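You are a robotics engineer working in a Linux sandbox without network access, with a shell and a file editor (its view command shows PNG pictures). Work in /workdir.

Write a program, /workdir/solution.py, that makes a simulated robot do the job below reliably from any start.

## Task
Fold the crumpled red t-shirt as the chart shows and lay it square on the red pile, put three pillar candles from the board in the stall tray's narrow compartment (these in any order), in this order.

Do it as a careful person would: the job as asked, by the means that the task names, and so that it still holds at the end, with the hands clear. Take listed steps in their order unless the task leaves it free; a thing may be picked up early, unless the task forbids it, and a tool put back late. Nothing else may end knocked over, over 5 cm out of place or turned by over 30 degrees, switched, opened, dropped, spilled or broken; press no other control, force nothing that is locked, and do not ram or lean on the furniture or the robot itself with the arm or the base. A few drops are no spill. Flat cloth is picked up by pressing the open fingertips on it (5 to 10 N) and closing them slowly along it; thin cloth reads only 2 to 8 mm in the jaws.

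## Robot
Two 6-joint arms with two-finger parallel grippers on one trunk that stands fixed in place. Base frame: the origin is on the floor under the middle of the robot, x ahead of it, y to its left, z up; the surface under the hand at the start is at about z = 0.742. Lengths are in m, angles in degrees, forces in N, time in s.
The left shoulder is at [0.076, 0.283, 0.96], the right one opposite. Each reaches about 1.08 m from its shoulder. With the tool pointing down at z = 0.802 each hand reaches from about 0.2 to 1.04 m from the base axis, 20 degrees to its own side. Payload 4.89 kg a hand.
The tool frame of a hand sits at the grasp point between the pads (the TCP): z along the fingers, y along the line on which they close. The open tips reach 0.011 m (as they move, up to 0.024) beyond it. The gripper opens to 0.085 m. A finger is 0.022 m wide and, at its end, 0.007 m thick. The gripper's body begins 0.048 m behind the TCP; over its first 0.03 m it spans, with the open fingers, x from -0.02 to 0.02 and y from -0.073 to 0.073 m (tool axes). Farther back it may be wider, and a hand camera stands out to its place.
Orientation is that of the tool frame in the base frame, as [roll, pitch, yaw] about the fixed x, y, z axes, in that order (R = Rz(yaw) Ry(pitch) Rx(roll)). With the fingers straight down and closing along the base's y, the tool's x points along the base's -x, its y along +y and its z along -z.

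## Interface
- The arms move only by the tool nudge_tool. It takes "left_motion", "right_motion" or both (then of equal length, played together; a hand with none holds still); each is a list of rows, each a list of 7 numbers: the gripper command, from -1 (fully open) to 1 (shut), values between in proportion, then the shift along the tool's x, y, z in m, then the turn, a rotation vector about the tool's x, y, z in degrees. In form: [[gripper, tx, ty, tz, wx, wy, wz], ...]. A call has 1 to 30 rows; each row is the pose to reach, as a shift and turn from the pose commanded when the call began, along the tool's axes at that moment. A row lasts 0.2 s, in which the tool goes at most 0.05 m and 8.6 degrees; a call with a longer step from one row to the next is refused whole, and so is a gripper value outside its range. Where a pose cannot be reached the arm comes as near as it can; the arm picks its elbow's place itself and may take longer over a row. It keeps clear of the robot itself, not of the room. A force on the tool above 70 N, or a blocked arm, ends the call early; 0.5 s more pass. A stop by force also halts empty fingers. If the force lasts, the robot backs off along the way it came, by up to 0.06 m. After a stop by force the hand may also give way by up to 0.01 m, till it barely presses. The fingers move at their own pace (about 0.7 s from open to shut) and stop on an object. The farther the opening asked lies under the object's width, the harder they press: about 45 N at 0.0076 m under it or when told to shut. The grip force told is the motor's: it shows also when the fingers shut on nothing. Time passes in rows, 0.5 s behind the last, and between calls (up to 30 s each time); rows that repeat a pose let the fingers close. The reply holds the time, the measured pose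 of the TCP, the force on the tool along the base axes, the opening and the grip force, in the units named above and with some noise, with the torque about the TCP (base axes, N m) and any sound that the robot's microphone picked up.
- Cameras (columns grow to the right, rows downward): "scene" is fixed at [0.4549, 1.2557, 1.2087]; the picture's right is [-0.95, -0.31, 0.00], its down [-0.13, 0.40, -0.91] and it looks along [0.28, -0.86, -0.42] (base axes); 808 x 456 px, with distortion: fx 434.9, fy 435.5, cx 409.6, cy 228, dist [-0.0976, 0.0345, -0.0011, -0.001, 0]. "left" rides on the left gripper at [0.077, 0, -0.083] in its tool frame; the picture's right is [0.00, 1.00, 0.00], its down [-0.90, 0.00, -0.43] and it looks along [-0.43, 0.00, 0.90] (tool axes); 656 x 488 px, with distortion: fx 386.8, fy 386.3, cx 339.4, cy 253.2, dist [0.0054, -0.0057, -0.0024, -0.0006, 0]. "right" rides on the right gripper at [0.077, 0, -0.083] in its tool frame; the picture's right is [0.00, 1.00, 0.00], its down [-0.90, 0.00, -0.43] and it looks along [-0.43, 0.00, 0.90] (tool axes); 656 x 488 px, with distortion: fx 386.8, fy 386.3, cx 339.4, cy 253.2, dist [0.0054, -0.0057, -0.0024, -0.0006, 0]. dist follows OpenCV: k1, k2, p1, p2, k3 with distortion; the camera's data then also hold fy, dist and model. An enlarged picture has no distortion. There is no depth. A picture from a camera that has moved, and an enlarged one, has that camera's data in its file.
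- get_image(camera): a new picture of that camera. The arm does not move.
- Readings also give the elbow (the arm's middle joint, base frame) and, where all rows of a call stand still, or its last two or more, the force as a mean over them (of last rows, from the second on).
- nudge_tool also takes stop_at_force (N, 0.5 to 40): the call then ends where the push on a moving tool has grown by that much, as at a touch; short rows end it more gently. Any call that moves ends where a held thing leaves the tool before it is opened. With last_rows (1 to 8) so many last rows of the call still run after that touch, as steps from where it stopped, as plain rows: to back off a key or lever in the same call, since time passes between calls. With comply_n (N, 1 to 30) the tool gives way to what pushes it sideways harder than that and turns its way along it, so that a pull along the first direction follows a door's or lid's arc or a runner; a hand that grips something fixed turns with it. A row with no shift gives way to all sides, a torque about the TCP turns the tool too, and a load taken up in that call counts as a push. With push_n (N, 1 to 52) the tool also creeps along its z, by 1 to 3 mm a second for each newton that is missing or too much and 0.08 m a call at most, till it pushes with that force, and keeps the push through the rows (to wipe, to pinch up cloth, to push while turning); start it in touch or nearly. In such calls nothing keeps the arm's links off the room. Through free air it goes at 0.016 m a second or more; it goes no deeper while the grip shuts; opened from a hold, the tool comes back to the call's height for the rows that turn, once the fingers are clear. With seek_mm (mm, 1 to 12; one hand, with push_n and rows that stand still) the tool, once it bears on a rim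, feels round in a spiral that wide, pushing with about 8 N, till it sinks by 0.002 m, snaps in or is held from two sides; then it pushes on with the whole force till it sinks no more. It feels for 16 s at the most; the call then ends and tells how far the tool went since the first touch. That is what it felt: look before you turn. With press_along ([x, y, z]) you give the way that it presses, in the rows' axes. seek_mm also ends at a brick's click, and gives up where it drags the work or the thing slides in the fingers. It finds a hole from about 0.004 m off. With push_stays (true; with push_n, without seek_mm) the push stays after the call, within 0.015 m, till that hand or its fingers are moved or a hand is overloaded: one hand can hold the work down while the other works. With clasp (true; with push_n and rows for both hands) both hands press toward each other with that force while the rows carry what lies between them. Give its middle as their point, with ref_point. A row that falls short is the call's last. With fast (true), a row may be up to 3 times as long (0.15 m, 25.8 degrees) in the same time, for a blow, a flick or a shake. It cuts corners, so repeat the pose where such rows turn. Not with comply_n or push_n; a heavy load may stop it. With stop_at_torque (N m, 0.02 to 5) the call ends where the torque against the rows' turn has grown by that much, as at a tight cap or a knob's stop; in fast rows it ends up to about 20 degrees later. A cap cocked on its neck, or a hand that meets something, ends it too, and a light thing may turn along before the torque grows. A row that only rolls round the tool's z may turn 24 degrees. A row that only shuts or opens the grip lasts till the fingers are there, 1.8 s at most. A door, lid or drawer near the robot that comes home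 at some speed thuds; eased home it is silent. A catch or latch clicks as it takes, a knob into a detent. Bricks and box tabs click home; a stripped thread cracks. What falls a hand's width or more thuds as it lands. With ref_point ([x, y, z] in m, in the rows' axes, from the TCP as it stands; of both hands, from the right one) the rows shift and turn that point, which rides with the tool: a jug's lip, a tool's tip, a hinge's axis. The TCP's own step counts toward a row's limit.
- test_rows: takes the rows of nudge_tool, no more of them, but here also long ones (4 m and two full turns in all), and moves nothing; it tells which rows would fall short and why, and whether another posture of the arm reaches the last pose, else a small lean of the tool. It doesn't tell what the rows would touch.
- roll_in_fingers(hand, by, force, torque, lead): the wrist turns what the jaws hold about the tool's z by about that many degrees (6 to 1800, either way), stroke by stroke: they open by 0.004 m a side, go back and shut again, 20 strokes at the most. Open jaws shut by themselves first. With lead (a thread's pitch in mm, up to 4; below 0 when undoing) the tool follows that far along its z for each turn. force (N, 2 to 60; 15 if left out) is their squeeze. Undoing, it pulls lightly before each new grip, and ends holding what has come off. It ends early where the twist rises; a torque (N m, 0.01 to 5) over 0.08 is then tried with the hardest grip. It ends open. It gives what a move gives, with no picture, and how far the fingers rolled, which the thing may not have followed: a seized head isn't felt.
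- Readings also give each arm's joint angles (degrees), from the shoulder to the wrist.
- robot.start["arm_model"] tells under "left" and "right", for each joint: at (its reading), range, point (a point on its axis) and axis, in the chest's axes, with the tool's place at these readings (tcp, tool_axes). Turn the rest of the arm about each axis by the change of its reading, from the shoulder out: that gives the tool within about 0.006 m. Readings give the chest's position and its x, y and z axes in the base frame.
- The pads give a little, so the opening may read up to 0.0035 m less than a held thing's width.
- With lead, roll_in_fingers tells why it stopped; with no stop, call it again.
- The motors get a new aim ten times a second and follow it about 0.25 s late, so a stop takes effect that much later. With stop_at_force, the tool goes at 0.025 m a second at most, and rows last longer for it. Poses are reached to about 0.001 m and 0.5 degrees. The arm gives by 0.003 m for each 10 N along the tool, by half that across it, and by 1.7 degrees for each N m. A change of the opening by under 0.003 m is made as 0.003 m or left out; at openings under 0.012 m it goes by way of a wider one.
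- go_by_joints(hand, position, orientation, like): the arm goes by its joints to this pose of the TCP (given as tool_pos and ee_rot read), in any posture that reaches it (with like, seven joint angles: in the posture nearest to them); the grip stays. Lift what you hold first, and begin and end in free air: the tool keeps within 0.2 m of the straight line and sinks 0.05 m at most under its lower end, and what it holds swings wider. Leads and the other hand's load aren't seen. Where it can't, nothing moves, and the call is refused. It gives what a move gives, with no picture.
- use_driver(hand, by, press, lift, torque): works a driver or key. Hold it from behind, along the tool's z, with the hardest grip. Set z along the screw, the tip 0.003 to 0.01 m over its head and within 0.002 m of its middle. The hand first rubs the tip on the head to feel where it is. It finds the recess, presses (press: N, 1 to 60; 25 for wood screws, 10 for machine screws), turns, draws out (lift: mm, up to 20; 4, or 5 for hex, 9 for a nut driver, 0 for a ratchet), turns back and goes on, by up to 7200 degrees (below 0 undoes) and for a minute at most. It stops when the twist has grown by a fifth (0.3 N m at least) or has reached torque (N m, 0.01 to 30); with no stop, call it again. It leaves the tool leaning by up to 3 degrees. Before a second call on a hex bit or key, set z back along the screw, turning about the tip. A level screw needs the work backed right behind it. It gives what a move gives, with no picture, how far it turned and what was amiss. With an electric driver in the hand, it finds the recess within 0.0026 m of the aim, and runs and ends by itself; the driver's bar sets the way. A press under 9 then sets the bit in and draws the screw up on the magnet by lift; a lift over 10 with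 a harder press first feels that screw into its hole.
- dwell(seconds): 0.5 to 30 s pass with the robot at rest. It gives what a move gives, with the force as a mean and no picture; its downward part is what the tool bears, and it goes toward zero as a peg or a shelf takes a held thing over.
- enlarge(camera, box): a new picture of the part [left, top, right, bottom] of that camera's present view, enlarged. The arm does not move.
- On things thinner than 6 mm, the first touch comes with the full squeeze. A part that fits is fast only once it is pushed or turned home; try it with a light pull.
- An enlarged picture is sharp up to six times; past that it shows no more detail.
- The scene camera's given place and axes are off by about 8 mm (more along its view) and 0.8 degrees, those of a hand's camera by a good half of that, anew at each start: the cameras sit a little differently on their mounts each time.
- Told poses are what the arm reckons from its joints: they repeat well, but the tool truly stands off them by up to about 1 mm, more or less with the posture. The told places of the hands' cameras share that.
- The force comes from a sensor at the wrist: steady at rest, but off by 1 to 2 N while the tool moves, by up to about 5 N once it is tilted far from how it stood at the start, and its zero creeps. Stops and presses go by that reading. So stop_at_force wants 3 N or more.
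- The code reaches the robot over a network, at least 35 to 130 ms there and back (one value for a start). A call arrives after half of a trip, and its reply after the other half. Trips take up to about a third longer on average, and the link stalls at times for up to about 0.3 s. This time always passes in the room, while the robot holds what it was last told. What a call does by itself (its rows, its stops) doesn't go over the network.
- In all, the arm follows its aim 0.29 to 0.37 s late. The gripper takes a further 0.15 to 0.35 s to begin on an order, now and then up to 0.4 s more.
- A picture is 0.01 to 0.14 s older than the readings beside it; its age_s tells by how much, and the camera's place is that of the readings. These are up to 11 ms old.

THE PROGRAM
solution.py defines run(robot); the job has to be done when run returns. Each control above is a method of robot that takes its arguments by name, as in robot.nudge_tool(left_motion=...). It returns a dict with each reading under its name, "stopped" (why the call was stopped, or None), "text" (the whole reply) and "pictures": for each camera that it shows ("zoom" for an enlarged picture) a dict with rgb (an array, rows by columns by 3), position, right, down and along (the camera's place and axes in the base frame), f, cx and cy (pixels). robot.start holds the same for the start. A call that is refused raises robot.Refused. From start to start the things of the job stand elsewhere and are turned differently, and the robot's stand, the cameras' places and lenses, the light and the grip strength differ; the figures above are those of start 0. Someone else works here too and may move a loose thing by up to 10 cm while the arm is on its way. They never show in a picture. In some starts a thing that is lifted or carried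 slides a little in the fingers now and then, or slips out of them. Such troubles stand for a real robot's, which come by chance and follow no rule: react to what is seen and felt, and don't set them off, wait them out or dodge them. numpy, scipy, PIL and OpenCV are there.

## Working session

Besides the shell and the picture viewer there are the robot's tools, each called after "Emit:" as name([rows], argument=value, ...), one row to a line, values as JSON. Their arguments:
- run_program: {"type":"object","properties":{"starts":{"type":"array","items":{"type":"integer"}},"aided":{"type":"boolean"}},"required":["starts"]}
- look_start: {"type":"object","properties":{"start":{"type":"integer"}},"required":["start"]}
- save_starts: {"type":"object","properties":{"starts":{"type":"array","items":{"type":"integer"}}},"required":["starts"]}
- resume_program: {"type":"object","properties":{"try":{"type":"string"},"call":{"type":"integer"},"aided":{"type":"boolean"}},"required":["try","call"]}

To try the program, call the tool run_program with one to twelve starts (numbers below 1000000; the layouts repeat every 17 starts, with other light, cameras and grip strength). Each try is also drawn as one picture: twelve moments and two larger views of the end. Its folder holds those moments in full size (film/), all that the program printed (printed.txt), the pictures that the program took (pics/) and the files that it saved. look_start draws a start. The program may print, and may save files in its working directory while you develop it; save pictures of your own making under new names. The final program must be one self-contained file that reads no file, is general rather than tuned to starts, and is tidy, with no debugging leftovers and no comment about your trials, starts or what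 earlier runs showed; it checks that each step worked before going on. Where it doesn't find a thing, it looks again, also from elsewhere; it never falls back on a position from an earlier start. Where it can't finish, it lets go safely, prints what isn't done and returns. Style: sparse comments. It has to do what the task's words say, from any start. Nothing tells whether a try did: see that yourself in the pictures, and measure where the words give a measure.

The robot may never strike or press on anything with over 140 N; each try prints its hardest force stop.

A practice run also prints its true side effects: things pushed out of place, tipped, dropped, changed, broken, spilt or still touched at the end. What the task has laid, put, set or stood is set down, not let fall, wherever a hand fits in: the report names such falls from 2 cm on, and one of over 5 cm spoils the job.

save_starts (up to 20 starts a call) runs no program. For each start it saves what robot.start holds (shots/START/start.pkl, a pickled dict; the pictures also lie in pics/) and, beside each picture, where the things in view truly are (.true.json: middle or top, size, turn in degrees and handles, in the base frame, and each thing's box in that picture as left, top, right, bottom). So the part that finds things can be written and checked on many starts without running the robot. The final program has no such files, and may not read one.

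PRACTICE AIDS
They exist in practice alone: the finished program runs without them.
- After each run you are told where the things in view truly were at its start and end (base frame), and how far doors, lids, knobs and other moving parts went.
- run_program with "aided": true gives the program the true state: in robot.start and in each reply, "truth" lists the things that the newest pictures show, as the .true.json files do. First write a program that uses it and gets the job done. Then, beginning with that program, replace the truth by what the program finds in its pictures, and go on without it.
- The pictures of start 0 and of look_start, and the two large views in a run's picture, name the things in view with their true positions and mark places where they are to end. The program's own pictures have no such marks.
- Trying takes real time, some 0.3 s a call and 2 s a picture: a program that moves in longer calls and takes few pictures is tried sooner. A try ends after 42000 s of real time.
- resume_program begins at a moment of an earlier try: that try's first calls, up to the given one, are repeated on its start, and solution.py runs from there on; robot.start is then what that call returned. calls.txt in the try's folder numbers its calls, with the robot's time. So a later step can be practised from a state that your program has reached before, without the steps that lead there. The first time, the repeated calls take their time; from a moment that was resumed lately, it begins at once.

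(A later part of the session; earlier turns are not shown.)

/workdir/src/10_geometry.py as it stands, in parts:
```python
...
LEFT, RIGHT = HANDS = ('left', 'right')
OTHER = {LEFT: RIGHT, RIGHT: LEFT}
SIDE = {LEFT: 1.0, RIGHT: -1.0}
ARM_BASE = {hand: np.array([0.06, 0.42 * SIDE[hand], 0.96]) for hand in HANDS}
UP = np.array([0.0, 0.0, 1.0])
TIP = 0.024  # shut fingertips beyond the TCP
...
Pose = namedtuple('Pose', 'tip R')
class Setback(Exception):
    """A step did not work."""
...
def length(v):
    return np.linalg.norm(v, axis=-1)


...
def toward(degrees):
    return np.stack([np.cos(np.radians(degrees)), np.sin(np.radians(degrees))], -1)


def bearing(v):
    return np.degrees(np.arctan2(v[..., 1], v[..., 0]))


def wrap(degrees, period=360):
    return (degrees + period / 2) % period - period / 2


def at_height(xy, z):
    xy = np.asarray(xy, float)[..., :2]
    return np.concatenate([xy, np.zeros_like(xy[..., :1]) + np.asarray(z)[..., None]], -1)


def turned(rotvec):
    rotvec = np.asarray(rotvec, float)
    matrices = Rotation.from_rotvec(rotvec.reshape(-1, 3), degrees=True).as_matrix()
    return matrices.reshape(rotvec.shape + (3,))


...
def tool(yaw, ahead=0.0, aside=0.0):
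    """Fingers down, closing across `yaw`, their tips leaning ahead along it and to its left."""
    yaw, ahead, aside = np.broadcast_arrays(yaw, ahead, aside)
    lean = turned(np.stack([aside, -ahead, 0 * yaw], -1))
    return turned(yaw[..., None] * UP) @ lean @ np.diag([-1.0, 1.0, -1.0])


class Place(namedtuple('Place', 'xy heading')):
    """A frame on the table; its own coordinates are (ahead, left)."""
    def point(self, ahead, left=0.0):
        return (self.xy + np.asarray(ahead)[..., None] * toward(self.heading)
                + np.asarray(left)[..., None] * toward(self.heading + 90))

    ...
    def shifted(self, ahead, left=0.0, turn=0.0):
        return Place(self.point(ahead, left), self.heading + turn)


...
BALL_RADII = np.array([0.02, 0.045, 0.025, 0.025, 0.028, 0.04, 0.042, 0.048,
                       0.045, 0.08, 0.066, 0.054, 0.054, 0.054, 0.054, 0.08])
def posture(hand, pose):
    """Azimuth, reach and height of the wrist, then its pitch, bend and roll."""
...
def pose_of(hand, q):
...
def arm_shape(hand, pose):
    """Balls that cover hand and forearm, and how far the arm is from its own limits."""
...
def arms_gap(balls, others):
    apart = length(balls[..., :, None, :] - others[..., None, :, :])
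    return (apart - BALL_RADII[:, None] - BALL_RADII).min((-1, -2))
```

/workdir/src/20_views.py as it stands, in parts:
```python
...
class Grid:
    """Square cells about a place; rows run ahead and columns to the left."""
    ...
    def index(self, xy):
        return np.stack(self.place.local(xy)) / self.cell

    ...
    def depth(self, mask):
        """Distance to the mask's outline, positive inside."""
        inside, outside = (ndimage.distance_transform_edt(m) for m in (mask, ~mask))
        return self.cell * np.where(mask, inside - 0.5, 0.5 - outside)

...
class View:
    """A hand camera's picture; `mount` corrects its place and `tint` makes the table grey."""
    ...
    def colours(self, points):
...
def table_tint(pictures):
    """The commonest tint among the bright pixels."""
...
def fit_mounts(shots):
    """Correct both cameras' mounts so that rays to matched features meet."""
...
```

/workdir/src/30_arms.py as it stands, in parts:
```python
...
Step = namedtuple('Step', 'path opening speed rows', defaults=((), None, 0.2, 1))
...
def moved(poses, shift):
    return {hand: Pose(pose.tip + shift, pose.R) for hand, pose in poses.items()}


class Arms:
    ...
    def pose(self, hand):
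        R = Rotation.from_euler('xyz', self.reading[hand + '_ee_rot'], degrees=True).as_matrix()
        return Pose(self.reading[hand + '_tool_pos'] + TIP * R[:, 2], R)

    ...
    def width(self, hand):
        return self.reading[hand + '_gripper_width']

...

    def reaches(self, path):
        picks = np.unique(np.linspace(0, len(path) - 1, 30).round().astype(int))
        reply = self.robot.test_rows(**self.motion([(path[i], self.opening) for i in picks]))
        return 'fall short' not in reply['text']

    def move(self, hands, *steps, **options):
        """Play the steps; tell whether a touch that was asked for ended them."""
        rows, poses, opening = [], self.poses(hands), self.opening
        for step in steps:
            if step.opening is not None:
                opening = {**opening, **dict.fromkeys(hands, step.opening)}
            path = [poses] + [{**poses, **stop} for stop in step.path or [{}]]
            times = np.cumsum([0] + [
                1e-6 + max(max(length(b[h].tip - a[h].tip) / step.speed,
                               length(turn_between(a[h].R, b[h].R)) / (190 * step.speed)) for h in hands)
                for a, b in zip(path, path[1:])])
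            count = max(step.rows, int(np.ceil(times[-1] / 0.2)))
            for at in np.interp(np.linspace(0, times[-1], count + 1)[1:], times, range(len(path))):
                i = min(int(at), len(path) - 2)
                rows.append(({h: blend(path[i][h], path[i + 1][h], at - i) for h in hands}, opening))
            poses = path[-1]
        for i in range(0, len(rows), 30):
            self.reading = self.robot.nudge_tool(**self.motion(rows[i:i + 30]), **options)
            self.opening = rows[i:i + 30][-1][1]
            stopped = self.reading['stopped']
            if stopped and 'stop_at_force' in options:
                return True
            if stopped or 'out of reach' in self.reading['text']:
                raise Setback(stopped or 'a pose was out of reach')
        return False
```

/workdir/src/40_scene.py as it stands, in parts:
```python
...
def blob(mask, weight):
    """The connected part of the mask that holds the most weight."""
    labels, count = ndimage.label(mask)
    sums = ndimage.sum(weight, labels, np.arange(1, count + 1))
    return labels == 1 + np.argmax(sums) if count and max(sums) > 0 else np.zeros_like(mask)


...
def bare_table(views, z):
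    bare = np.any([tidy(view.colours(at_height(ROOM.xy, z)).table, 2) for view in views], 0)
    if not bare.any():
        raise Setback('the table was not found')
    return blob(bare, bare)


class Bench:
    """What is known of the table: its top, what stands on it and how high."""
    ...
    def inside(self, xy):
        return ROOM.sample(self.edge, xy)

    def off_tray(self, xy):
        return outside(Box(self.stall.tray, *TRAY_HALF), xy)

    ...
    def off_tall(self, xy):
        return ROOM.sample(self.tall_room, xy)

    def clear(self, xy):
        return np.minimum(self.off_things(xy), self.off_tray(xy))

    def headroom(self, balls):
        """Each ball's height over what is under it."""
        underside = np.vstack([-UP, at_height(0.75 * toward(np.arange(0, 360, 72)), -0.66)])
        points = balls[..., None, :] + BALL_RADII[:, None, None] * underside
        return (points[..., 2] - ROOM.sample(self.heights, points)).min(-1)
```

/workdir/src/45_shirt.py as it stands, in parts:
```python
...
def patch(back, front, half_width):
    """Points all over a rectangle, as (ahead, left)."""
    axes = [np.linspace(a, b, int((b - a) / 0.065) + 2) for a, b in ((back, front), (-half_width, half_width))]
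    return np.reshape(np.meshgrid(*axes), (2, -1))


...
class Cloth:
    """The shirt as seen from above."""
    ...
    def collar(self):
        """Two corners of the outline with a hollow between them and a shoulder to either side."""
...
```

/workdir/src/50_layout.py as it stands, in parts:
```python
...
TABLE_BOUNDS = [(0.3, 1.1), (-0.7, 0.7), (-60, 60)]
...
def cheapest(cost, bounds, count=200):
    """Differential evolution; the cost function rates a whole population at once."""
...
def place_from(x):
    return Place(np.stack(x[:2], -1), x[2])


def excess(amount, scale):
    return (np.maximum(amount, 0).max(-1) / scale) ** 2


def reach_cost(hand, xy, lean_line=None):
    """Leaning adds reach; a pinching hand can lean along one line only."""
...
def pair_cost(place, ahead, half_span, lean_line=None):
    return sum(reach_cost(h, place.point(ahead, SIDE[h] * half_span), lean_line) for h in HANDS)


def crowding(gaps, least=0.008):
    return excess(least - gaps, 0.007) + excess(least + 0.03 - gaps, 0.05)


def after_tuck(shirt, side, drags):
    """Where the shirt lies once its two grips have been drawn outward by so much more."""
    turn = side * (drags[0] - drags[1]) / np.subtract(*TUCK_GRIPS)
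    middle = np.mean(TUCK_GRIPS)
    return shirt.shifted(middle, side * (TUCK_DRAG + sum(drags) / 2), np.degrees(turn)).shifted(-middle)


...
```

View /tmp/a.png

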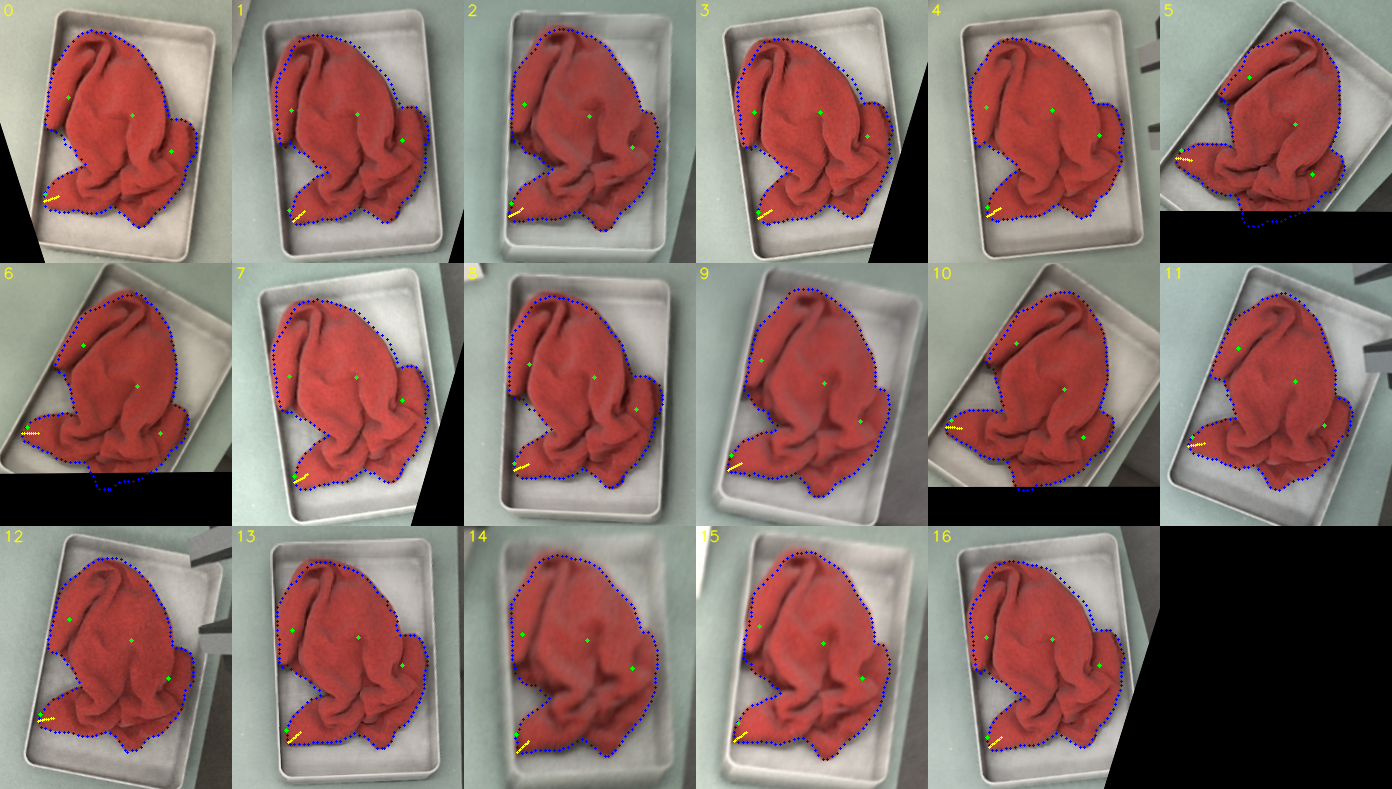

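```bash
cd /workdir && python3 - <<'E'
s=open('src/30_arms.py').read()
a=s.index('    def reaches'); b=s.index('    def move(')
s=s[:a]+s[b:]
s=s.replace('''            if stopped or 'out of reach' in self.reading['text']:
                raise Setback(stopped or 'a pose was out of reach')
        return False
''','''            if stopped:
                raise Setback(stopped)
        if 'push_n' not in options and any(length(self.pose(h).tip - poses[h].tip) > 0.012 for h in hands):
            raise Setback('a pose was out of reach')
        return False
''')
open('src/30_arms.py','w').write(s)
E
cat > src/60_routes.py <<'E'


# ---------------------------------------------------------------- how to get there

# Fingertips by hand, the yaw across which they close, and the lean wished for.
Station = namedtuple('Station', 'tips yaw lean pinch', defaults=((0, 0), False))
LEANS = np.array([lean for lean in itertools.product(range(-70, 71, 10), repeat=2) if np.hypot(*lean) < 73])
NO_PINCH = (abs(LEANS[:, 0]) > 30) | (LEANS[:, 1] != 0)
IMPOSSIBLE = 1e4
PARK = {hand: Pose(np.array([0.45, 0.45 * SIDE[hand], 1.2]), tool(0)) for hand in HANDS}


def smoothest(leans, costs):
    """The cheapest chain of leans, one for each point of a way."""
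    total, origins = costs[0], []
    for before, after, cost in zip(leans, leans[1:], costs[1:]):
        steps = total[:, None] + (length(before[:, None] - after) / 20) ** 2
        origins.append(steps.argmin(0))
        total = steps.min(0) + cost
    picks = [total.argmin()]
    for origin in reversed(origins):
        picks.insert(0, origin[picks[0]])
    return total.min(), (np.arange(len(picks)), np.array(picks))


def route(bench, *choices, twists=(0, -15, 15, -30, 30)):
    """Legs of poses through the best of these lists of stations, one leg a station."""
    plans = []
    for stations in choices:
        hands = list(stations[0].tips)
        ends = np.cumsum([0] + [1 + int(max(abs(b.yaw - a.yaw) / 30,
                                            *(length(b.tips[h] - a.tips[h]) / 0.15 for h in hands)))
                                for a, b in zip(stations, stations[1:])])
        shares = np.stack([np.interp(range(ends[-1] + 1), ends, row) for row in np.eye(len(ends))], 1)
        options = {hand: [] for hand in hands}
        for hand, flip, twist in itertools.product(hands, (0, 180), twists):
            yaws = shares @ [[s.yaw + flip + twist] for s in stations]
            poses = Pose((shares @ [s.tips[hand] for s in stations])[:, None], tool(yaws, *LEANS.T))
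            balls, margin = arm_shape(hand, poses)
            leans = Place(0, yaws).point(*LEANS.T) - (shares @ [s.lean for s in stations])[:, None]
            costs = ((length(leans) / 50) ** 2 + excess(0.002 - bench.headroom(balls)[..., 1:], 0.002)
                     + IMPOSSIBLE * (margin < 0) + (twist / 12) ** 2 / len(yaws))
            costs[ends[[s.pinch for s in stations]]] += IMPOSSIBLE * NO_PINCH + (LEANS[:, 0] / 15) ** 2
            if costs.min(1).max() < IMPOSSIBLE:
                options[hand].append((costs.min(1).sum(), poses, balls, leans, costs))
        for choice in sorted(itertools.product(*options.values()), key=lambda c: sum(o[0] for o in c)):
            if any(total <= sum(option[0] for option in choice) for total, _ in plans):
                break
            for order in itertools.permutations(zip(hands, choice)):
                total, way, others = 0, {}, None
                for hand, (_, poses, balls, leans, costs) in order:
                    if others is not None:
                        costs = costs + IMPOSSIBLE * (arms_gap(balls, others[:, None]) < 0.01)
                    cost, picks = smoothest(leans, costs)
                    total, others = total + cost, balls[picks]
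                    way[hand] = list(map(Pose, poses.tip[:, 0], poses.R[picks]))
                plans.append((total, [[{h: way[h][i + 1] for h in hands} for i in range(a, b)]
                                      for a, b in zip([-1, *ends], ends)]))
    total, legs = min(plans + [(IMPOSSIBLE, None)], key=lambda plan: plan[0])
    if total > 200:
        raise Setback('the arms found no way')
    return legs


def swing(start, goal, straight):
    """Poses between two, by the joints; the fingertips may keep to straight lines."""
    path = [dict(start) for _ in range(16)]
    for hand in goal:
        postures = np.linspace(posture(hand, start[hand]), posture(hand, goal[hand]), len(path))
        for poses, q, tip in zip(path, postures, np.linspace(start[hand].tip, goal[hand].tip, len(path))):
            poses[hand] = Pose(tip, pose_of(hand, q).R) if straight else pose_of(hand, q)
    return path[1:]


def slack(bench, path, hanging=None):
    """For each pose, how far the arms are from their limits, each other and all else."""
    poses = {hand: Pose(*map(np.array, zip(*(stop[hand] for stop in path)))) for hand in HANDS}
    balls, gaps = map(list, zip(*(arm_shape(hand, poses[hand]) for hand in HANDS)))
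    gaps.append(arms_gap(*balls) - 0.01)
    if bench:
        gaps += [bench.headroom(arm).min(-1) - 0.012 for arm in balls]
    if hanging:
        cloth = poses[hanging].tip[:, None, None] - np.linspace(0.2, 0.45, 6)[:, None] * UP
        apart = length(balls[HANDS.index(OTHER[hanging])][:, :, None] - cloth).min(-1)
        gaps.append((apart - BALL_RADII).min(-1) - 0.11)
    return np.min(gaps, 0)


def free_way(bench, start, goal, hanging=None, tether=np.inf):
    def raised(poses, z):
        return {h: Pose(at_height(poses[h].tip, max(poses[h].tip[2], z)), poses[h].R) for h in goal}

    ends = slack(bench, [start, {**start, **goal}], hanging).min()
    detours = [[]] + [[raised(start, z), raised(goal, z)] for z in (0.92, 1.1)]
    detours += [[raised(start, 0.92), {h: PARK[h] for h in goal}, raised(goal, 0.92)]]
    orders = [[goal]] + [[[hand], [OTHER[hand]]] for hand in HANDS if len(goal) == 2]
    ways = []
    for order, detour, straight in itertools.product(orders, detours, (True, False)):
        path = [start]
        for stop, hands in itertools.product(detour + [goal], order):
            path += swing(path[-1], {hand: stop[hand] for hand in hands}, straight)
        span = max(length(poses[LEFT].tip - poses[RIGHT].tip) for poses in path)
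        least = min(slack(bench, path, hanging).min() - min(ends, 0), tether - span)
        if least > -0.001:
            return path
        ways.append((least, path))
    least, path = max(ways, key=lambda way: way[0])
    if least < -0.012:
        raise Setback('the arms found no free way')
    return path
E
cat > src/70_worker.py <<'E'


# ---------------------------------------------------------------- looking and reaching

CAMERA = np.array([0.077, 0, -0.083 - TIP])
TABLE_GUESS = 0.742


def sighting(target, distance, R, off_axis):
    """The pose that shows the target so many degrees off the fingers' direction."""
    cos, sin = toward(off_axis)
    return Pose(target - R @ (CAMERA + distance * np.array([-sin, 0, cos])), R)


def outward(hand, xy):
    return bearing(np.asarray(xy)[..., :2] - ARM_BASE[hand][:2])


def distance_from(hand, xy):
    return length(np.asarray(xy)[..., :2] - ARM_BASE[hand][:2])


def nearer_hand(xy):
    return min(HANDS, key=lambda hand: abs(distance_from(hand, xy) - 0.6))


class Worker:
    def __init__(self, robot):
        self.robot, self.arms, self.bench = robot, Arms(robot), None
        self.mounts, self.tints = {}, {}

    def travel(self, goal, opening=None, **conditions):
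        path = free_way(self.bench, self.arms.poses(), goal, **conditions)
        self.arms.move(list(goal), Step(path, opening, 0.22))

    def follow(self, *legs, speed=0.2):
        self.arms.move(list(legs[0][0]), *(Step(leg, speed=speed) for leg in legs))

    def picture(self, hand):
        return self.robot.get_image(camera=hand)['pictures'][hand]

    def look(self, hand):
        return View(self.picture(hand), self.mounts[hand], self.tints[hand])

    def overlook(self, xy, distance, offsets, hand=None):
        """Views from above of points ahead and left of a spot, as seen from the arm's base."""
        hand = hand or nearer_hand(xy)
        place, views = Place(xy, outward(hand, xy)), []
        for offset in offsets:
            target = at_height(place.point(*offset), self.bench.z)
            goals = [{**PARK, hand: sighting(target, distance, tool(place.heading, lean), 14)}
                     for lean in sorted(range(-44, 45, 3), key=lambda lean: abs(lean + 14))]
            self.travel(goals[np.minimum(slack(self.bench, goals), 0.005).argmax()], FULL_OPEN)
            views.append(self.look(hand))
        return views

    def survey(self):
        middle = np.mean([pose.tip[1] for pose in self.arms.poses().values()]) + 0.1
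        lanes = {LEFT: 0.24 + 0.7 * middle, RIGHT: -0.22 + 0.5 * middle}
        shots = []
        for x, z, yaw, ahead, aside in [(0.42, 1.22, 0, -20, 0), (0.6, 1.25, 0, 5, 0),
                                        (0.66, 1.18, -75, 5, 15), (0.66, 1.18, 75, -5, -15)]:
            self.travel({h: Pose(np.array([x, lanes[h], z]), tool(yaw * SIDE[h], ahead, aside * SIDE[h]))
                         for h in HANDS}, FULL_OPEN)
            shots += [(hand, self.picture(hand)) for hand in HANDS]
        self.mounts = fit_mounts(shots)
        self.tints = {hand: table_tint([p for h, p in shots if h == hand]) for hand in HANDS}
        views = [View(picture, self.mounts[hand], self.tints[hand]) for hand, picture in shots]
        self.bench = Bench(views, self.touch_table(ROOM.depth(bare_table(views, TABLE_GUESS))))

    def touch_table(self, room):
        merits = {h: np.minimum(room, 0.15) - 0.3 * abs(distance_from(h, ROOM.xy) - 0.65) for h in HANDS}
        hand = max(HANDS, key=lambda h: merits[h].max())
        xy = ROOM.xy.reshape(-1, 2)[merits[hand].argmax()]
        above = {hand: Pose(at_height(xy, TABLE_GUESS + 0.25), tool(outward(hand, xy)))}
        self.travel({**PARK, **above}, 0.015)
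        self.follow([moved(above, -0.225 * UP)])
        if not self.arms.move([hand], Step([moved(above, -0.28 * UP)], speed=0.02), stop_at_force=5):
            raise Setback('the table was not felt')
        self.arms.move([hand], Step(rows=4), push_n=3)
        z = self.arms.pose(hand).tip[2]
        self.follow([above])
        return z
E
cat > src/80_folding.py <<'E'


# ---------------------------------------------------------------- folding

DIAGONAL = 0.5  # less than from a hem corner to the opposite sleeve, more than between other corners
HANG_HEIGHT = 0.8


def lowest_point(views, top):
    """The lower end of the cloth that hangs from this point."""
    grid = Grid(Place(top[:2], 0), 0.18, 0.18, 0.004)
    levels = top[2] - np.arange(0.25, 0.66, grid.cell)
    cloth = np.array([np.all([view.colours(at_height(grid.xy, z)).red for view in views], 0) for z in levels])
    cloth = blob(cloth, cloth)
    if cloth.sum() < 200:
        return None
    last = np.flatnonzero(cloth.sum((1, 2)) > 2)[-1]
    return at_height(grid.xy[cloth[max(last - 4, 0):last + 1].any(0)].mean(0), levels[last])


class Folder(Worker):
    def pair(self, place, ahead, half_span, height, lean=0.0, pinch=False):
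        """A station of both hands side by side, closing along the place's heading."""
        tips = {h: at_height(place.point(ahead, SIDE[h] * half_span), self.bench.z + height) for h in HANDS}
        return Station(tips, place.heading + 90, lean * toward(place.heading), pinch)

    def pinch(self, above, down, opening, feel=False):
        hands = list(above[-1])
        self.travel({**PARK, **above[-1]}, opening)
        if feel:
            self.arms.move(hands, Step(down, speed=0.025), stop_at_force=4)
        else:
            self.follow([{hand: Pose(tip + (0.003 + 0.011 * abs(R[2, 0])) * UP, R)
                          for hand, (tip, R) in down[-1].items()}])
        self.arms.move(hands, Step(rows=3), push_n=6)
        self.arms.move(hands, Step(opening=0, rows=2), push_n=6)
        self.check_hold(hands)

    def check_hold(self, hands=HANDS):
        if min(self.arms.width(hand) for hand in hands) < 0.0008:
            raise Setback('the cloth is not in the fingers')

    def see_cloth(self, distance=0.6, offsets=((-0.14, 0), (0.12, 0))):
        for _ in range(3):
            cloth = Cloth(self.overlook(self.bench.shirt, distance, offsets), self.bench)
            shift, self.bench.shirt = length(cloth.middle - self.bench.shirt), cloth.middle
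            if shift < 0.08:
                break
        return cloth

    def take_corner(self, cloth):
        bench = self.bench
        points, inward, blunt = cloth.corners()
        spots = points + 0.02 * inward
        costs = np.array([50 * blunt + reach_cost(h, spots[:, None], 0) for h in HANDS])
        costs += excess(0.02 - np.minimum(bench.inside(spots), bench.off_tray(spots))[:, None], 0.005)
        which, best = np.unravel_index(costs.argmin(), costs.shape)
        hand, spot, yaw = HANDS[which], spots[best], bearing(inward[best])
        if bench.clear(spot) < 0.05:
            around = toward(np.arange(0, 360, 30))
            yaw = bearing(bench.clear(spot + 0.015 * around) @ around)
        away = toward(outward(hand, spot))
        above, down, up = route(bench, [Station({hand: at_height(spot, bench.z + 0.055)}, yaw, pinch=True),
                                        Station({hand: at_height(spot, bench.z)}, yaw, pinch=True),
                                        Station({hand: at_height(spot, bench.z + 0.45)}, yaw, 30 * away)],
                                twists=(0, -15, 15))
        self.pinch(above, down, 0.04, feel=True)
        self.follow(up)
        return hand

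    def hang(self, hand):
        """Hold the shirt high over the table, where the other hand can get at its lower end."""
        bench, xy = self.bench, ROOM.xy[::4, ::4].reshape(-1, 1, 2)
        costs = (excess(abs(distance_from(OTHER[hand], xy) - 0.8), 0.05) + excess(0.12 - bench.inside(xy), 0.03)
                 + excess(abs(distance_from(hand, xy) - 0.7) - 0.1, 0.02) + excess(0.15 - bench.off_tall(xy), 0.05)
                 + excess(length(xy - self.arms.pose(hand).tip[:2]), 0.4))
        xy = xy[costs.argmin(), 0]
        goal = {hand: Pose(at_height(xy, bench.z + HANG_HEIGHT), tool(outward(hand, xy), 70))}
        self.travel(moved(goal, at_height(0.6 * (self.arms.pose(hand).tip[:2] - xy), -0.12)))
        self.travel(goal)
        self.check_hold([hand])
        bench.shirt = xy

    def side_pose(self, hand, target, yaw, lean, pose_for, **conditions):
        """The free pose nearest to this yaw and lean."""
        angles = sorted(itertools.product(range(-60, 61, 10), range(-20, 21, 10)), key=lambda a: np.hypot(*a))
        goals = [{**self.arms.poses(), hand: pose_for(tool(outward(hand, target) + yaw + a, lean + b))}
                 for a, b in angles]
        return {hand: goals[np.minimum(slack(self.bench, goals, **conditions), 0.01).argmax()][hand]}

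    def take_lowest(self, holder):
        hand, top = OTHER[holder], self.arms.pose(holder).tip
        for drop in (0.55, 0.42):
            target, views = top - drop * UP, []
            for yaw in (22, -22):
                self.travel(self.side_pose(hand, target, yaw * SIDE[hand], 60,
                                           lambda R: sighting(target, 0.33, R, 25), hanging=holder),
                            FULL_OPEN, hanging=holder)
                views.append(self.look(hand))
            end = lowest_point(views, top)
            if end is not None:
                break
        else:
            raise Setback('no cloth hangs from the hand')
        spot = end + 0.02 * UP
        ready = self.side_pose(hand, spot, -20 * SIDE[hand], 70, lambda R: Pose(spot - 0.1 * R[:, 2], R))
        self.travel(ready, hanging=holder)
        self.arms.move([hand], Step([moved(ready, 0.122 * ready[hand].R[:, 2])], speed=0.12),
                       Step(opening=0, rows=3))
        self.check_hold()
        return length(self.arms.pose(hand).tip - top)

    def unfurl(self, cloth):
        """Stretch the shirt between two far corners and draw it onto the table."""
        holder = self.take_corner(cloth)
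        for tries_left in (2, 1, 0):
            self.hang(holder)
            span = self.take_lowest(holder)
            if span > DIAGONAL or not tries_left:
                break
            self.stretch(plan_draw(self.bench).shifted(-0.1), 0.3, 0.65)
            self.travel({holder: PARK[holder]}, FULL_OPEN)
            holder = OTHER[holder]
        place = plan_draw(self.bench)
        legs = route(self.bench, [self.pair(place, ahead, share * span / 2, height, lean)._replace(yaw=place.heading)
                                  for ahead, share, height, lean in DRAW], twists=(0, -30, 30))
        self.travel(legs[0][0], tether=span + 0.01)
        self.check_hold()
        self.follow(*legs[1:-1])
        self.arms.move(HANDS, Step(opening=0.05), Step(legs[-1]))
        self.bench.shirt = place.point(-0.2)

    def lay_out(self, collar, goal):
        """Lift the shirt by its shoulders and lay it down from the hem on."""
        across = collar.grips[LEFT] - collar.grips[RIGHT]
        start, half = Place(collar.grips[RIGHT] + across / 2, wrap(bearing(across) - 90)), length(across) / 2
        taut = SHOULDER[1] - 0.004
        above, down, *lift, lower, lay, clear, up = route(self.bench, [
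            self.pair(start, 0, half, 0.07), self.pair(start, 0, half, 0, pinch=True),
            self.pair(start, -0.08, taut, 0.42), self.pair(goal, -0.35, taut, 0.55),
            self.pair(goal, -0.5, taut, 0.47), self.pair(goal, -0.228, taut, 0.18, 20),
            self.pair(goal, SHOULDER[0], taut, 0.012, 25), self.pair(goal, SHOULDER[0], taut, 0.04, 25),
            self.pair(goal, SHOULDER[0] - 0.03, taut, 0.14, 20)])
        self.pinch(above, down, 0.03)
        self.follow(*lift)
        self.check_hold()
        self.bench.shirt = goal.point(HEM / 2)
        self.follow(lower, lay)
        self.arms.move(HANDS, Step(opening=0.03), Step(clear, speed=0.08), Step(up))

    def tuck(self, shirt, side, drags):
        """Lift the shirt along a fold line and lay it down again over its hanging side and sleeve."""
        def station(hands, place, out, height, stretch=0.003, pinch=False):
            spots = place.point(grips + (stretch, -stretch), side * (FOLD_LINE + out))
            return Station(dict(zip(hands, at_height(spots, self.bench.z + height))), place.heading, pinch=pinch)

        grips, after = np.array(TUCK_GRIPS), after_tuck(shirt, side, drags)
        grips[1] += np.clip(0.012 - self.bench.inside(shirt.point(grips[1], side * FOLD_LINE)), 0, 0.07)
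        above, down, lift, *lay, clear, up = route(self.bench, *([
            station(hands, shirt, 0, 0.07, 0), station(hands, shirt, 0, 0, 0, True),
            *(station(hands, shirt, *spot) for spot in ((-0.17, 0.18), (-0.17, 0.145), (-0.08, 0.065),
                                                        (-0.04, 0.035), (0.005, 0.012))),
            *(station(hands, after, *spot) for spot in ((-0.015, 0.006), (0.01, 0.014), (0, 0.14)))]
            for hands in (HANDS, HANDS[::-1])))
        self.pinch(above, down, 0.032)
        self.follow(lift)
        self.check_hold()
        self.bench.shirt = after.point(HEM / 2)
        self.follow(*lay)
        self.arms.move(HANDS, Step(opening=0.014), Step(clear, speed=0.08), Step(up))
        return after
E
cat >> src/50_layout.py <<'E'


# Ahead, share of the span, height and lean of the hands that draw the hanging shirt onto the table.
DRAW = [(0, 1, 0.46, 25), (0, 1, 0.335, 25), (-0.2, 1, 0.115, 0), (-0.32, 0.75, 0.04, 0), (-0.32, 0.75, 0.16, 0)]


def plan_draw(bench):
    def cost(x):
        place = place_from(x)
        chest, bar = place.point(*patch(-0.25, 0.02, 0.17)), place.point(*patch(-0.3, -0.1, 0.24))
        return (sum(pair_cost(place, [ahead], 0.28 * share) for ahead, share, *_ in DRAW[1:4])
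                + pair_cost(place, [-0.04], 0.06) + excess(abs(place.heading), 60)
                + 0.1 * crowding(bench.clear(chest)) + 0.3 * crowding(bench.off_tall(bar))
                + crowding(bench.off_tall(chest), 0.02) + excess(-bench.clear(bar), 0.06)
                + excess(0.03 - bench.inside(place.point(DRAW[-1][0], [-0.1, 0.1])), 0.02))

    return place_from(cheapest(cost, TABLE_BOUNDS)[1])
E
cat > dev/fake.py <<'E'
exec(open('/workdir/dev/load.py').read())
class Fake:
    class Refused(Exception): pass
    def __init__(s):
        s.P=dict(PARK); s.t=0; s.start=s.read()
    def read(s):
        d={'stopped':None,'text':''}
        for h in HANDS:
            d[h+'_tool_pos']=s.P[h].tip-TIP*s.P[h].R[:,2]; d[h+'_ee_rot']=Rotation.from_matrix(s.P[h].R).as_euler('xyz',degrees=True); d[h+'_gripper_width']=.004
        return d
    def nudge_tool(s,**kw):
        path=None
        for h in HANDS:
            if h+'_motion' in kw:
                rows=np.array(kw[h+'_motion']); p,R=s.P[h]; tcp=p-TIP*R[:,2]
                assert length(np.diff(np.vstack([[0,0,0],rows[:,1:4]]),axis=0)).max()<.05
                path=path or [dict(s.P) for _ in rows]
                for st,r in zip(path,rows):
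                    R1=R@turned(r[4:]); st[h]=Pose(tcp+R@r[1:4]+TIP*R1[:,2],R1)
        s.P=path[-1]; s.t+=.2*len(path)+.5
        m=slack(None,path).min()
        if m<-.004: print('   SLACK %.3f'%m,sys._getframe(2).f_code.co_name,sys._getframe(3).f_code.co_name)
        return s.read()
_route=route
def route(*a,**k):
    t0=time.time(); legs=_route(*a,**k)
    print('  ',sys._getframe(1).f_code.co_name,'%.1fs'%(time.time()-t0),*[f"{h[0]}: {legs[1][-1][h].tip[:2].round(2)} yaw {bearing(legs[1][-1][h].R[:,1])-90:.0f} leans {[int(np.degrees(np.arccos(min(1,-l[-1][h].R[2,2])))+.5) for l in legs]}" for h in legs[0][0]])
    return legs
B=pickle.load(open('/tmp/benches.pkl','rb')); PL=pickle.load(open('/tmp/plans.pkl','rb'))
E
python3 dev/layouts.py > /dev/null; cat > /tmp/t.py <<'E'
exec(open('/workdir/dev/fake.py').read())
lowest_point=lambda v,top: top-.575*UP
for k in map(int,sys.argv[1:] or B):
    b=Bench.__new__(Bench); b.__dict__=dict(B[k]); r=Fake(); f=Folder(r); f.bench=b; f.look=lambda h:None; L,H=PL[k]
    print(k)
    class C:
        def corners(s): return np.array([Place(b.shirt,b.stall.tray.heading).point(-.08,.08)]),np.array([toward(-60)]),np.array([.25])
    try:
        f.overlook(b.shirt,.45,[(0,0)]); f.unfurl(C()); f.overlook(b.shirt,.6,[(-.14,0),(.12,0)])
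        D=plan_draw(b); c=D.shifted(-.1,.1,40); print('   draw',D.xy,round(D.heading))
        f.lay_out(Collar(c,{h:c.point(-.062,.14*SIDE[h]) for h in HANDS}),L.flat); s=L.flat
        for side,d in L.tucks:
            f.overlook(b.shirt,.6,[(-.14,0),(.12,0)]); s=f.tuck(s,side,d)
    except Setback as e:
        import traceback; print('  FAIL',e,[x.name for x in traceback.extract_tb(e.__traceback__)])
    print('   t',round(r.t))
E
python3 /tmp/t.py
```

```text
0
   take_corner 0.1s l: [0.78 0.06] yaw 69 leans [10, 20, 41]
   unfurl 0.3s l: [0.95 0.57] yaw -197 leans [32, 32, 10, 10, 10] r: [0.77 0.04] yaw -19 leans [30, 30, 0, 0, 0]
   draw [0.8604 0.3074] -19
   lay_out 1.2s l: [0.69 0.54] yaw -249 leans [0, 0, 0, 0, 0, 30, 30, 30, 20] r: [0.79 0.28] yaw 81 leans [30, 30, 32, 30, 20, 28, 36, 36, 36]
   tuck 2.2s l: [0.9  0.24] yaw -9 leans [0, 0, 0, 0, 0, 0, 0, 0, 0, 0] r: [0.52 0.29] yaw -9 leans [10, 10, 41, 32, 22, 14, 14, 14, 14, 14]
   tuck 1.8s l: [0.91 0.39] yaw -4 leans [10, 10, 20, 20, 10, 10, 10, 10, 10, 10] r: [0.53 0.41] yaw 11 leans [20, 20, 10, 10, 10, 10, 14, 14, 22, 22]
   t 100
1
   take_corner 0.1s r: [ 0.82 -0.24] yaw 90 leans [10, 30, 40]
   unfurl 0.2s l: [0.83 0.32] yaw 6 leans [20, 20, 0, 0, 0] r: [ 0.89 -0.24] yaw 6 leans [20, 20, 0, 0, 0]
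   draw [0.8604 0.042 ] 6
   lay_out 1.0s l: [0.61 0.19] yaw -224 leans [0, 0, 0, 0, 0, 30, 30, 30, 20] r: [ 0.81 -0.01] yaw -224 leans [0, 0, 0, 0, 0, 30, 30, 30, 20]
   tuck 0.8s l: [0.82 0.14] yaw 1 leans [0, 0, 0, 0, 0, 0, 0, 0, 0, 0] r: [0.44 0.13] yaw 1 leans [0, 0, 0, 0, 0, 0, 0, 0, 0, 0]
   tuck 0.8s l: [ 0.82 -0.02] yaw 1 leans [0, 0, 0, 0, 0, 0, 0, 0, 0, 0] r: [ 0.44 -0.03] yaw 1 leans [0, 0, 0, 0, 0, 0, 0, 0, 0, 0]
   t 92
2
   take_corner 0.1s r: [ 0.94 -0.49] yaw 80 leans [10, 30, 41]
   unfurl 0.3s l: [0.91 0.16] yaw 6 leans [30, 30, 0, 0, 0] r: [ 0.97 -0.4 ] yaw 6 leans [30, 30, 0, 0, 0]
   draw [ 0.9438 -0.1215] 6
   lay_out 2.3s l: [0.69 0.02] yaw -224 leans [0, 0, 10, 20, 10, 30, 40, 40, 30] r: [ 0.89 -0.17] yaw -224 leans [0, 0, 10, 0, 0, 30, 30, 30, 20]
   tuck 0.9s r: [ 0.95 -0.29] yaw -7 leans [10, 10, 20, 20, 10, 10, 10, 10, 10, 10] l: [ 0.58 -0.24] yaw -7 leans [0, 0, 0, 0, 0, 0, 0, 0, 0, 0]
   tuck 0.9s r: [ 0.97 -0.15] yaw -8 leans [10, 10, 10, 10, 10, 10, 10, 20, 20, 20] l: [ 0.6 -0.1] yaw -8 leans [0, 0, 0, 0, 0, 0, 0, 0, 0, 0]
   t 95
3
   take_corner 0.1s r: [ 0.73 -0.2 ] yaw -262 leans [10, 30, 41]
   unfurl 0.2s l: [0.79 0.38] yaw 0 leans [20, 20, 0, 0, 0] r: [ 0.8  -0.18] yaw 0 leans [20, 20, 0, 0, 0]
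   draw [0.7949 0.1015] 0
   lay_out 1.0s l: [0.56 0.27] yaw -230 leans [0, 0, 0, 0, 0, 30, 30, 30, 20] r: [0.74 0.05] yaw -230 leans [0, 0, 0, 0, 0, 30, 30, 30, 20]
   tuck 1.1s l: [ 0.82 -0.02] yaw 7 leans [0, 0, 0, 0, 0, 0, 0, 0, 0, 10] r: [ 0.44 -0.06] yaw 7 leans [0, 0, 0, 0, 0, 0, 0, 0, 10, 10]
   tuck 0.8s l: [0.8  0.14] yaw 9 leans [0, 0, 0, 0, 0, 0, 0, 0, 0, 0] r: [0.42 0.09] yaw 9 leans [0, 0, 0, 0, 0, 0, 0, 0, 0, 0]
   t 92
4
   take_corner 0.1s r: [ 0.72 -0.19] yaw -269 leans [0, 10, 40]
   unfurl 0.2s l: [0.84 0.34] yaw 3 leans [20, 20, 0, 0, 0] r: [ 0.87 -0.22] yaw 5 leans [22, 22, 10, 10, 10]
   draw [0.8566 0.059 ] 3
   lay_out 0.9s l: [0.61 0.21] yaw -47 leans [0, 0, 0, 0, 0, 30, 30, 30, 20] r: [0.8  0.01] yaw -47 leans [0, 0, 10, 0, 0, 30, 30, 30, 20]
   tuck 0.9s l: [0.84 0.12] yaw -16 leans [0, 0, 0, 0, 0, 0, 0, 0, 0, 0] r: [0.48 0.23] yaw -196 leans [0, 0, 10, 10, 10, 10, 10, 10, 10, 14]
   tuck 1.0s r: [ 0.8  -0.03] yaw -16 leans [0, 0, 20, 20, 10, 10, 10, 10, 10, 10] l: [0.43 0.07] yaw -16 leans [0, 0, 0, 0, 0, 0, 0, 0, 0, 0]
   t 91
5
   take_corner 0.1s r: [ 0.73 -0.28] yaw 53 leans [0, 10, 36]
   unfurl 0.2s l: [0.92 0.3 ] yaw -1 leans [30, 30, 0, 0, 0] r: [ 0.91 -0.27] yaw -1 leans [20, 20, 0, 0, 0]
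   draw [0.9153 0.0144] -1
   lay_out 2.0s l: [0.68 0.19] yaw -231 leans [0, 0, 0, 14, 10, 30, 30, 30, 20] r: [ 0.86 -0.03] yaw -231 leans [0, 0, 10, 10, 0, 30, 30, 30, 20]
   tuck 5.8s r: [ 0.82 -0.12] yaw -46 leans [0, 0, 20, 20, 10, 10, 10, 10, 10, 10] l: [0.56 0.15] yaw -46 leans [0, 0, 0, 0, 0, 0, 0, 0, 0, 0]
   tuck 6.2s r: [ 0.91 -0.04] yaw -212 leans [10, 10, 10, 10, 10, 10, 10, 14, 14, 14] l: [0.65 0.24] yaw -47 leans [0, 0, 0, 0, 0, 0, 0, 0, 0, 0]
   t 88
6
   take_corner 0.1s r: [ 0.72 -0.26] yaw 64 leans [10, 20, 36]
   unfurl 0.2s l: [0.87 0.3 ] yaw 1 leans [20, 20, 0, 0, 0] r: [ 0.87 -0.26] yaw 1 leans [20, 20, 0, 0, 0]
   draw [0.8701 0.0228] 1
   lay_out 1.1s l: [0.63 0.19] yaw -229 leans [0, 0, 0, 0, 0, 30, 30, 30, 20] r: [ 0.81 -0.02] yaw -229 leans [0, 0, 0, 0, 0, 30, 30, 30, 20]
   tuck 1.7s r: [ 0.79 -0.13] yaw -211 leans [0, 0, 14, 10, 10, 10, 10, 10, 10, 10] l: [0.47 0.06] yaw -31 leans [0, 0, 0, 0, 0, 0, 0, 0, 0, 0]
   tuck 2.4s r: [ 0.86 -0.03] yaw -32 leans [0, 0, 0, 0, 0, 0, 0, 0, 10, 10] l: [0.53 0.17] yaw -32 leans [0, 0, 0, 0, 0, 0, 0, 0, 0, 0]
   t 89
7
   take_corner 0.1s r: [ 0.79 -0.27] yaw -266 leans [0, 0, 40]
   unfurl 0.2s l: [0.81 0.29] yaw 8 leans [20, 20, 0, 0, 0] r: [ 0.89 -0.27] yaw 8 leans [20, 20, 0, 0, 0]
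   draw [0.8496 0.0093] 8
   lay_out 1.0s l: [0.59 0.14] yaw -222 leans [0, 0, 0, 0, 0, 30, 30, 30, 20] r: [ 0.8  -0.05] yaw -222 leans [0, 0, 0, 0, 0, 30, 30, 30, 20]
   tuck 1.1s r: [ 0.78 -0.1 ] yaw 1 leans [0, 0, 0, 0, 0, 0, 0, 0, 0, 0] l: [ 0.4 -0.1] yaw 1 leans [0, 0, 0, 0, 0, 0, 0, 0, 0, 0]
   tuck 1.1s r: [0.78 0.06] yaw 1 leans [0, 0, 0, 0, 0, 0, 0, 0, 0, 0] l: [0.4  0.06] yaw 1 leans [0, 0, 0, 0, 0, 0, 0, 0, 0, 0]
   t 89
8
   take_corner 0.1s l: [0.75 0.15] yaw 90 leans [10, 20, 45]
   unfurl 0.3s l: [0.9  0.54] yaw -214 leans [30, 30, 0, 0, 0] r: [0.58 0.08] yaw -214 leans [20, 20, 0, 0, 0]
   draw [0.737  0.3081] -34
   lay_out 1.9s l: [0.63 0.58] yaw -264 leans [0, 0, 0, 0, 0, 30, 30, 30, 20] r: [0.66 0.3 ] yaw -84 leans [10, 10, 22, 32, 14, 32, 32, 32, 22]
   tuck 1.8s l: [0.8 0.3] yaw -9 leans [0, 0, 10, 0, 0, 0, 0, 0, 0, 0] r: [0.42 0.36] yaw -9 leans [0, 0, 32, 30, 20, 10, 10, 10, 10, 10]
   tuck 1.1s l: [0.81 0.42] yaw -4 leans [0, 0, 0, 0, 0, 0, 0, 0, 0, 0] r: [0.43 0.44] yaw 11 leans [10, 10, 10, 10, 10, 10, 10, 20, 20, 20]
   t 101
9
   take_corner 0.1s r: [ 0.87 -0.58] yaw 77 leans [0, 0, 40]
   unfurl 0.3s l: [0.85 0.1 ] yaw -170 leans [20, 20, 0, 0, 0] r: [ 0.95 -0.45] yaw 10 leans [30, 30, 0, 0, 0]
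   draw [ 0.9034 -0.1744] 10
   lay_out 1.9s l: [ 0.64 -0.05] yaw -40 leans [0, 0, 0, 20, 10, 30, 40, 40, 30] r: [ 0.86 -0.23] yaw -40 leans [0, 0, 0, 0, 0, 30, 30, 30, 20]
   tuck 0.9s r: [ 0.91 -0.33] yaw -12 leans [0, 0, 10, 10, 10, 10, 10, 10, 10, 10] l: [ 0.53 -0.25] yaw -12 leans [0, 0, 0, 0, 0, 0, 0, 0, 0, 0]
   tuck 1.0s r: [ 0.94 -0.19] yaw -14 leans [0, 0, 10, 10, 10, 10, 10, 10, 10, 10] l: [ 0.57 -0.1 ] yaw -14 leans [0, 0, 0, 0, 0, 0, 0, 0, 0, 0]
   t 96
10
   take_corner 0.1s r: [ 0.76 -0.33] yaw 57 leans [0, 10, 36]
   unfurl 0.2s l: [0.88 0.25] yaw 3 leans [20, 20, 0, 0, 0] r: [ 0.9  -0.32] yaw 3 leans [20, 20, 0, 0, 0]
   draw [ 0.8901 -0.036 ] 3
   lay_out 1.0s l: [0.65 0.12] yaw -227 leans [0, 0, 0, 10, 10, 30, 30, 30, 20] r: [ 0.83 -0.09] yaw -227 leans [0, 0, 0, 0, 0, 30, 30, 30, 20]
   tuck 1.7s r: [ 0.81 -0.17] yaw -34 leans [0, 0, 14, 10, 10, 10, 10, 10, 10, 10] l: [0.5  0.04] yaw -34 leans [0, 0, 0, 0, 0, 0, 0, 0, 0, 0]
   tuck 4.9s r: [ 0.89 -0.06] yaw -35 leans [0, 0, 0, 0, 0, 0, 0, 10, 10, 10] l: [0.58 0.16] yaw -35 leans [0, 0, 0, 0, 0, 0, 0, 0, 0, 0]
   t 87
11
   take_corner 0.1s r: [ 0.65 -0.26] yaw 67 leans [0, 0, 36]
   unfurl 0.2s l: [0.82 0.32] yaw 0 leans [20, 20, 0, 0, 0] r: [ 0.82 -0.25] yaw 0 leans [20, 20, 0, 0, 0]
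   draw [0.8203 0.0363] 0
   lay_out 1.0s l: [0.58 0.2 ] yaw -230 leans [0, 0, 0, 0, 0, 30, 30, 30, 20] r: [ 0.76 -0.01] yaw -230 leans [0, 0, 0, 0, 0, 30, 30, 30, 20]
   tuck 1.0s r: [ 0.77 -0.09] yaw -17 leans [0, 0, 10, 10, 10, 10, 10, 10, 10, 10] l: [0.41 0.02] yaw -17 leans [0, 0, 0, 0, 0, 0, 0, 0, 0, 0]
   tuck 1.1s r: [0.81 0.06] yaw -17 leans [0, 0, 0, 0, 0, 0, 0, 0, 10, 10] l: [0.45 0.17] yaw -17 leans [0, 0, 0, 0, 0, 0, 0, 0, 0, 0]
   t 89
12
   take_corner 0.1s r: [ 0.68 -0.27] yaw 86 leans [10, 30, 40]
   unfurl 0.2s l: [0.77 0.35] yaw 0 leans [20, 20, 0, 0, 0] r: [ 0.77 -0.22] yaw 0 leans [20, 20, 0, 0, 0]
   draw [0.7661 0.0643] 0
   lay_out 1.0s l: [0.53 0.23] yaw -50 leans [0, 0, 0, 0, 0, 30, 30, 30, 20] r: [0.71 0.02] yaw -50 leans [0, 0, 0, 0, 0, 30, 30, 30, 20]
   tuck 0.8s l: [0.78 0.07] yaw -5 leans [0, 0, 0, 0, 0, 0, 0, 0, 0, 0] r: [0.4  0.11] yaw -5 leans [0, 0, 0, 0, 0, 0, 0, 0, 0, 0]
   tuck 1.1s r: [ 0.76 -0.09] yaw -7 leans [0, 0, 0, 0, 0, 0, 0, 0, 0, 0] l: [ 0.38 -0.04] yaw -7 leans [0, 0, 0, 0, 0, 0, 0, 0, 0, 0]
   t 91
13
   take_corner 0.1s r: [ 0.69 -0.3 ] yaw -244 leans [0, 0, 40]
   unfurl 0.2s l: [0.85 0.31] yaw 1 leans [20, 20, 0, 0, 0] r: [ 0.87 -0.26] yaw 1 leans [20, 20, 10, 10, 10]
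   draw [0.8598 0.0243] 1
   lay_out 0.9s l: [0.62 0.19] yaw -229 leans [0, 0, 0, 0, 0, 30, 30, 30, 20] r: [ 0.8  -0.02] yaw -49 leans [0, 0, 0, 0, 0, 30, 30, 30, 20]
   tuck 0.9s l: [0.81 0.16] yaw 3 leans [0, 0, 0, 0, 0, 0, 0, 0, 0, 0] r: [0.43 0.14] yaw 3 leans [0, 0, 0, 0, 0, 0, 0, 0, 0, 0]
   tuck 0.8s l: [0.82 0.  ] yaw 3 leans [0, 0, 0, 0, 0, 0, 0, 0, 0, 0] r: [ 0.44 -0.02] yaw 3 leans [0, 0, 0, 0, 0, 0, 0, 0, 0, 0]
   t 91
14
  FAIL the arms found no way ['<module>', 'unfurl', 'take_corner', 'route', 'route']
   t 3
15
   take_corner 0.1s r: [ 0.95 -0.5 ] yaw 88 leans [10, 20, 41]
   unfurl 0.3s l: [0.83 0.13] yaw 19 leans [20, 20, 0, 0, 0] r: [ 1.02 -0.4 ] yaw -164 leans [41, 41, 22, 58, 50]
   draw [ 0.9223 -0.1327] 19
   lay_out 1.8s l: [ 0.64 -0.05] yaw -31 leans [0, 0, 0, 20, 10, 30, 40, 40, 30] r: [ 0.88 -0.2 ] yaw -211 leans [0, 0, 10, 0, 0, 30, 30, 30, 20]
   tuck 0.9s r: [ 0.94 -0.28] yaw -11 leans [0, 0, 20, 20, 10, 10, 10, 10, 10, 10] l: [ 0.57 -0.21] yaw -11 leans [0, 0, 0, 0, 0, 0, 0, 0, 0, 0]
   tuck 1.0s r: [ 0.97 -0.13] yaw -11 leans [14, 10, 10, 10, 10, 10, 20, 20, 20, 20] l: [ 0.6  -0.05] yaw -11 leans [0, 0, 0, 0, 0, 0, 0, 0, 0, 0]
   t 97
16
   take_corner 0.1s r: [ 0.8  -0.31] yaw -268 leans [0, 0, 40]
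   unfurl 0.2s l: [0.76 0.28] yaw -0 leans [20, 20, 0, 0, 0] r: [ 0.76 -0.28] yaw -0 leans [20, 20, 0, 0, 0]
   draw [ 0.7642 -0.0034] 0
   lay_out 1.0s l: [0.53 0.16] yaw -230 leans [0, 0, 0, 0, 0, 30, 30, 30, 20] r: [ 0.71 -0.05] yaw -230 leans [0, 0, 0, 0, 0, 30, 30, 30, 20]
   tuck 0.8s l: [0.75 0.14] yaw 8 leans [0, 0, 0, 0, 0, 0, 0, 0, 0, 0] r: [0.37 0.08] yaw 8 leans [0, 0, 0, 0, 0, 0, 0, 0, 0, 0]
   tuck 0.8s l: [ 0.77 -0.02] yaw 7 leans [0, 0, 0, 0, 0, 0, 0, 0, 0, 0] r: [ 0.39 -0.07] yaw 7 leans [0, 0, 0, 0, 0, 0, 0, 0, 0, 0]
   t 89
```

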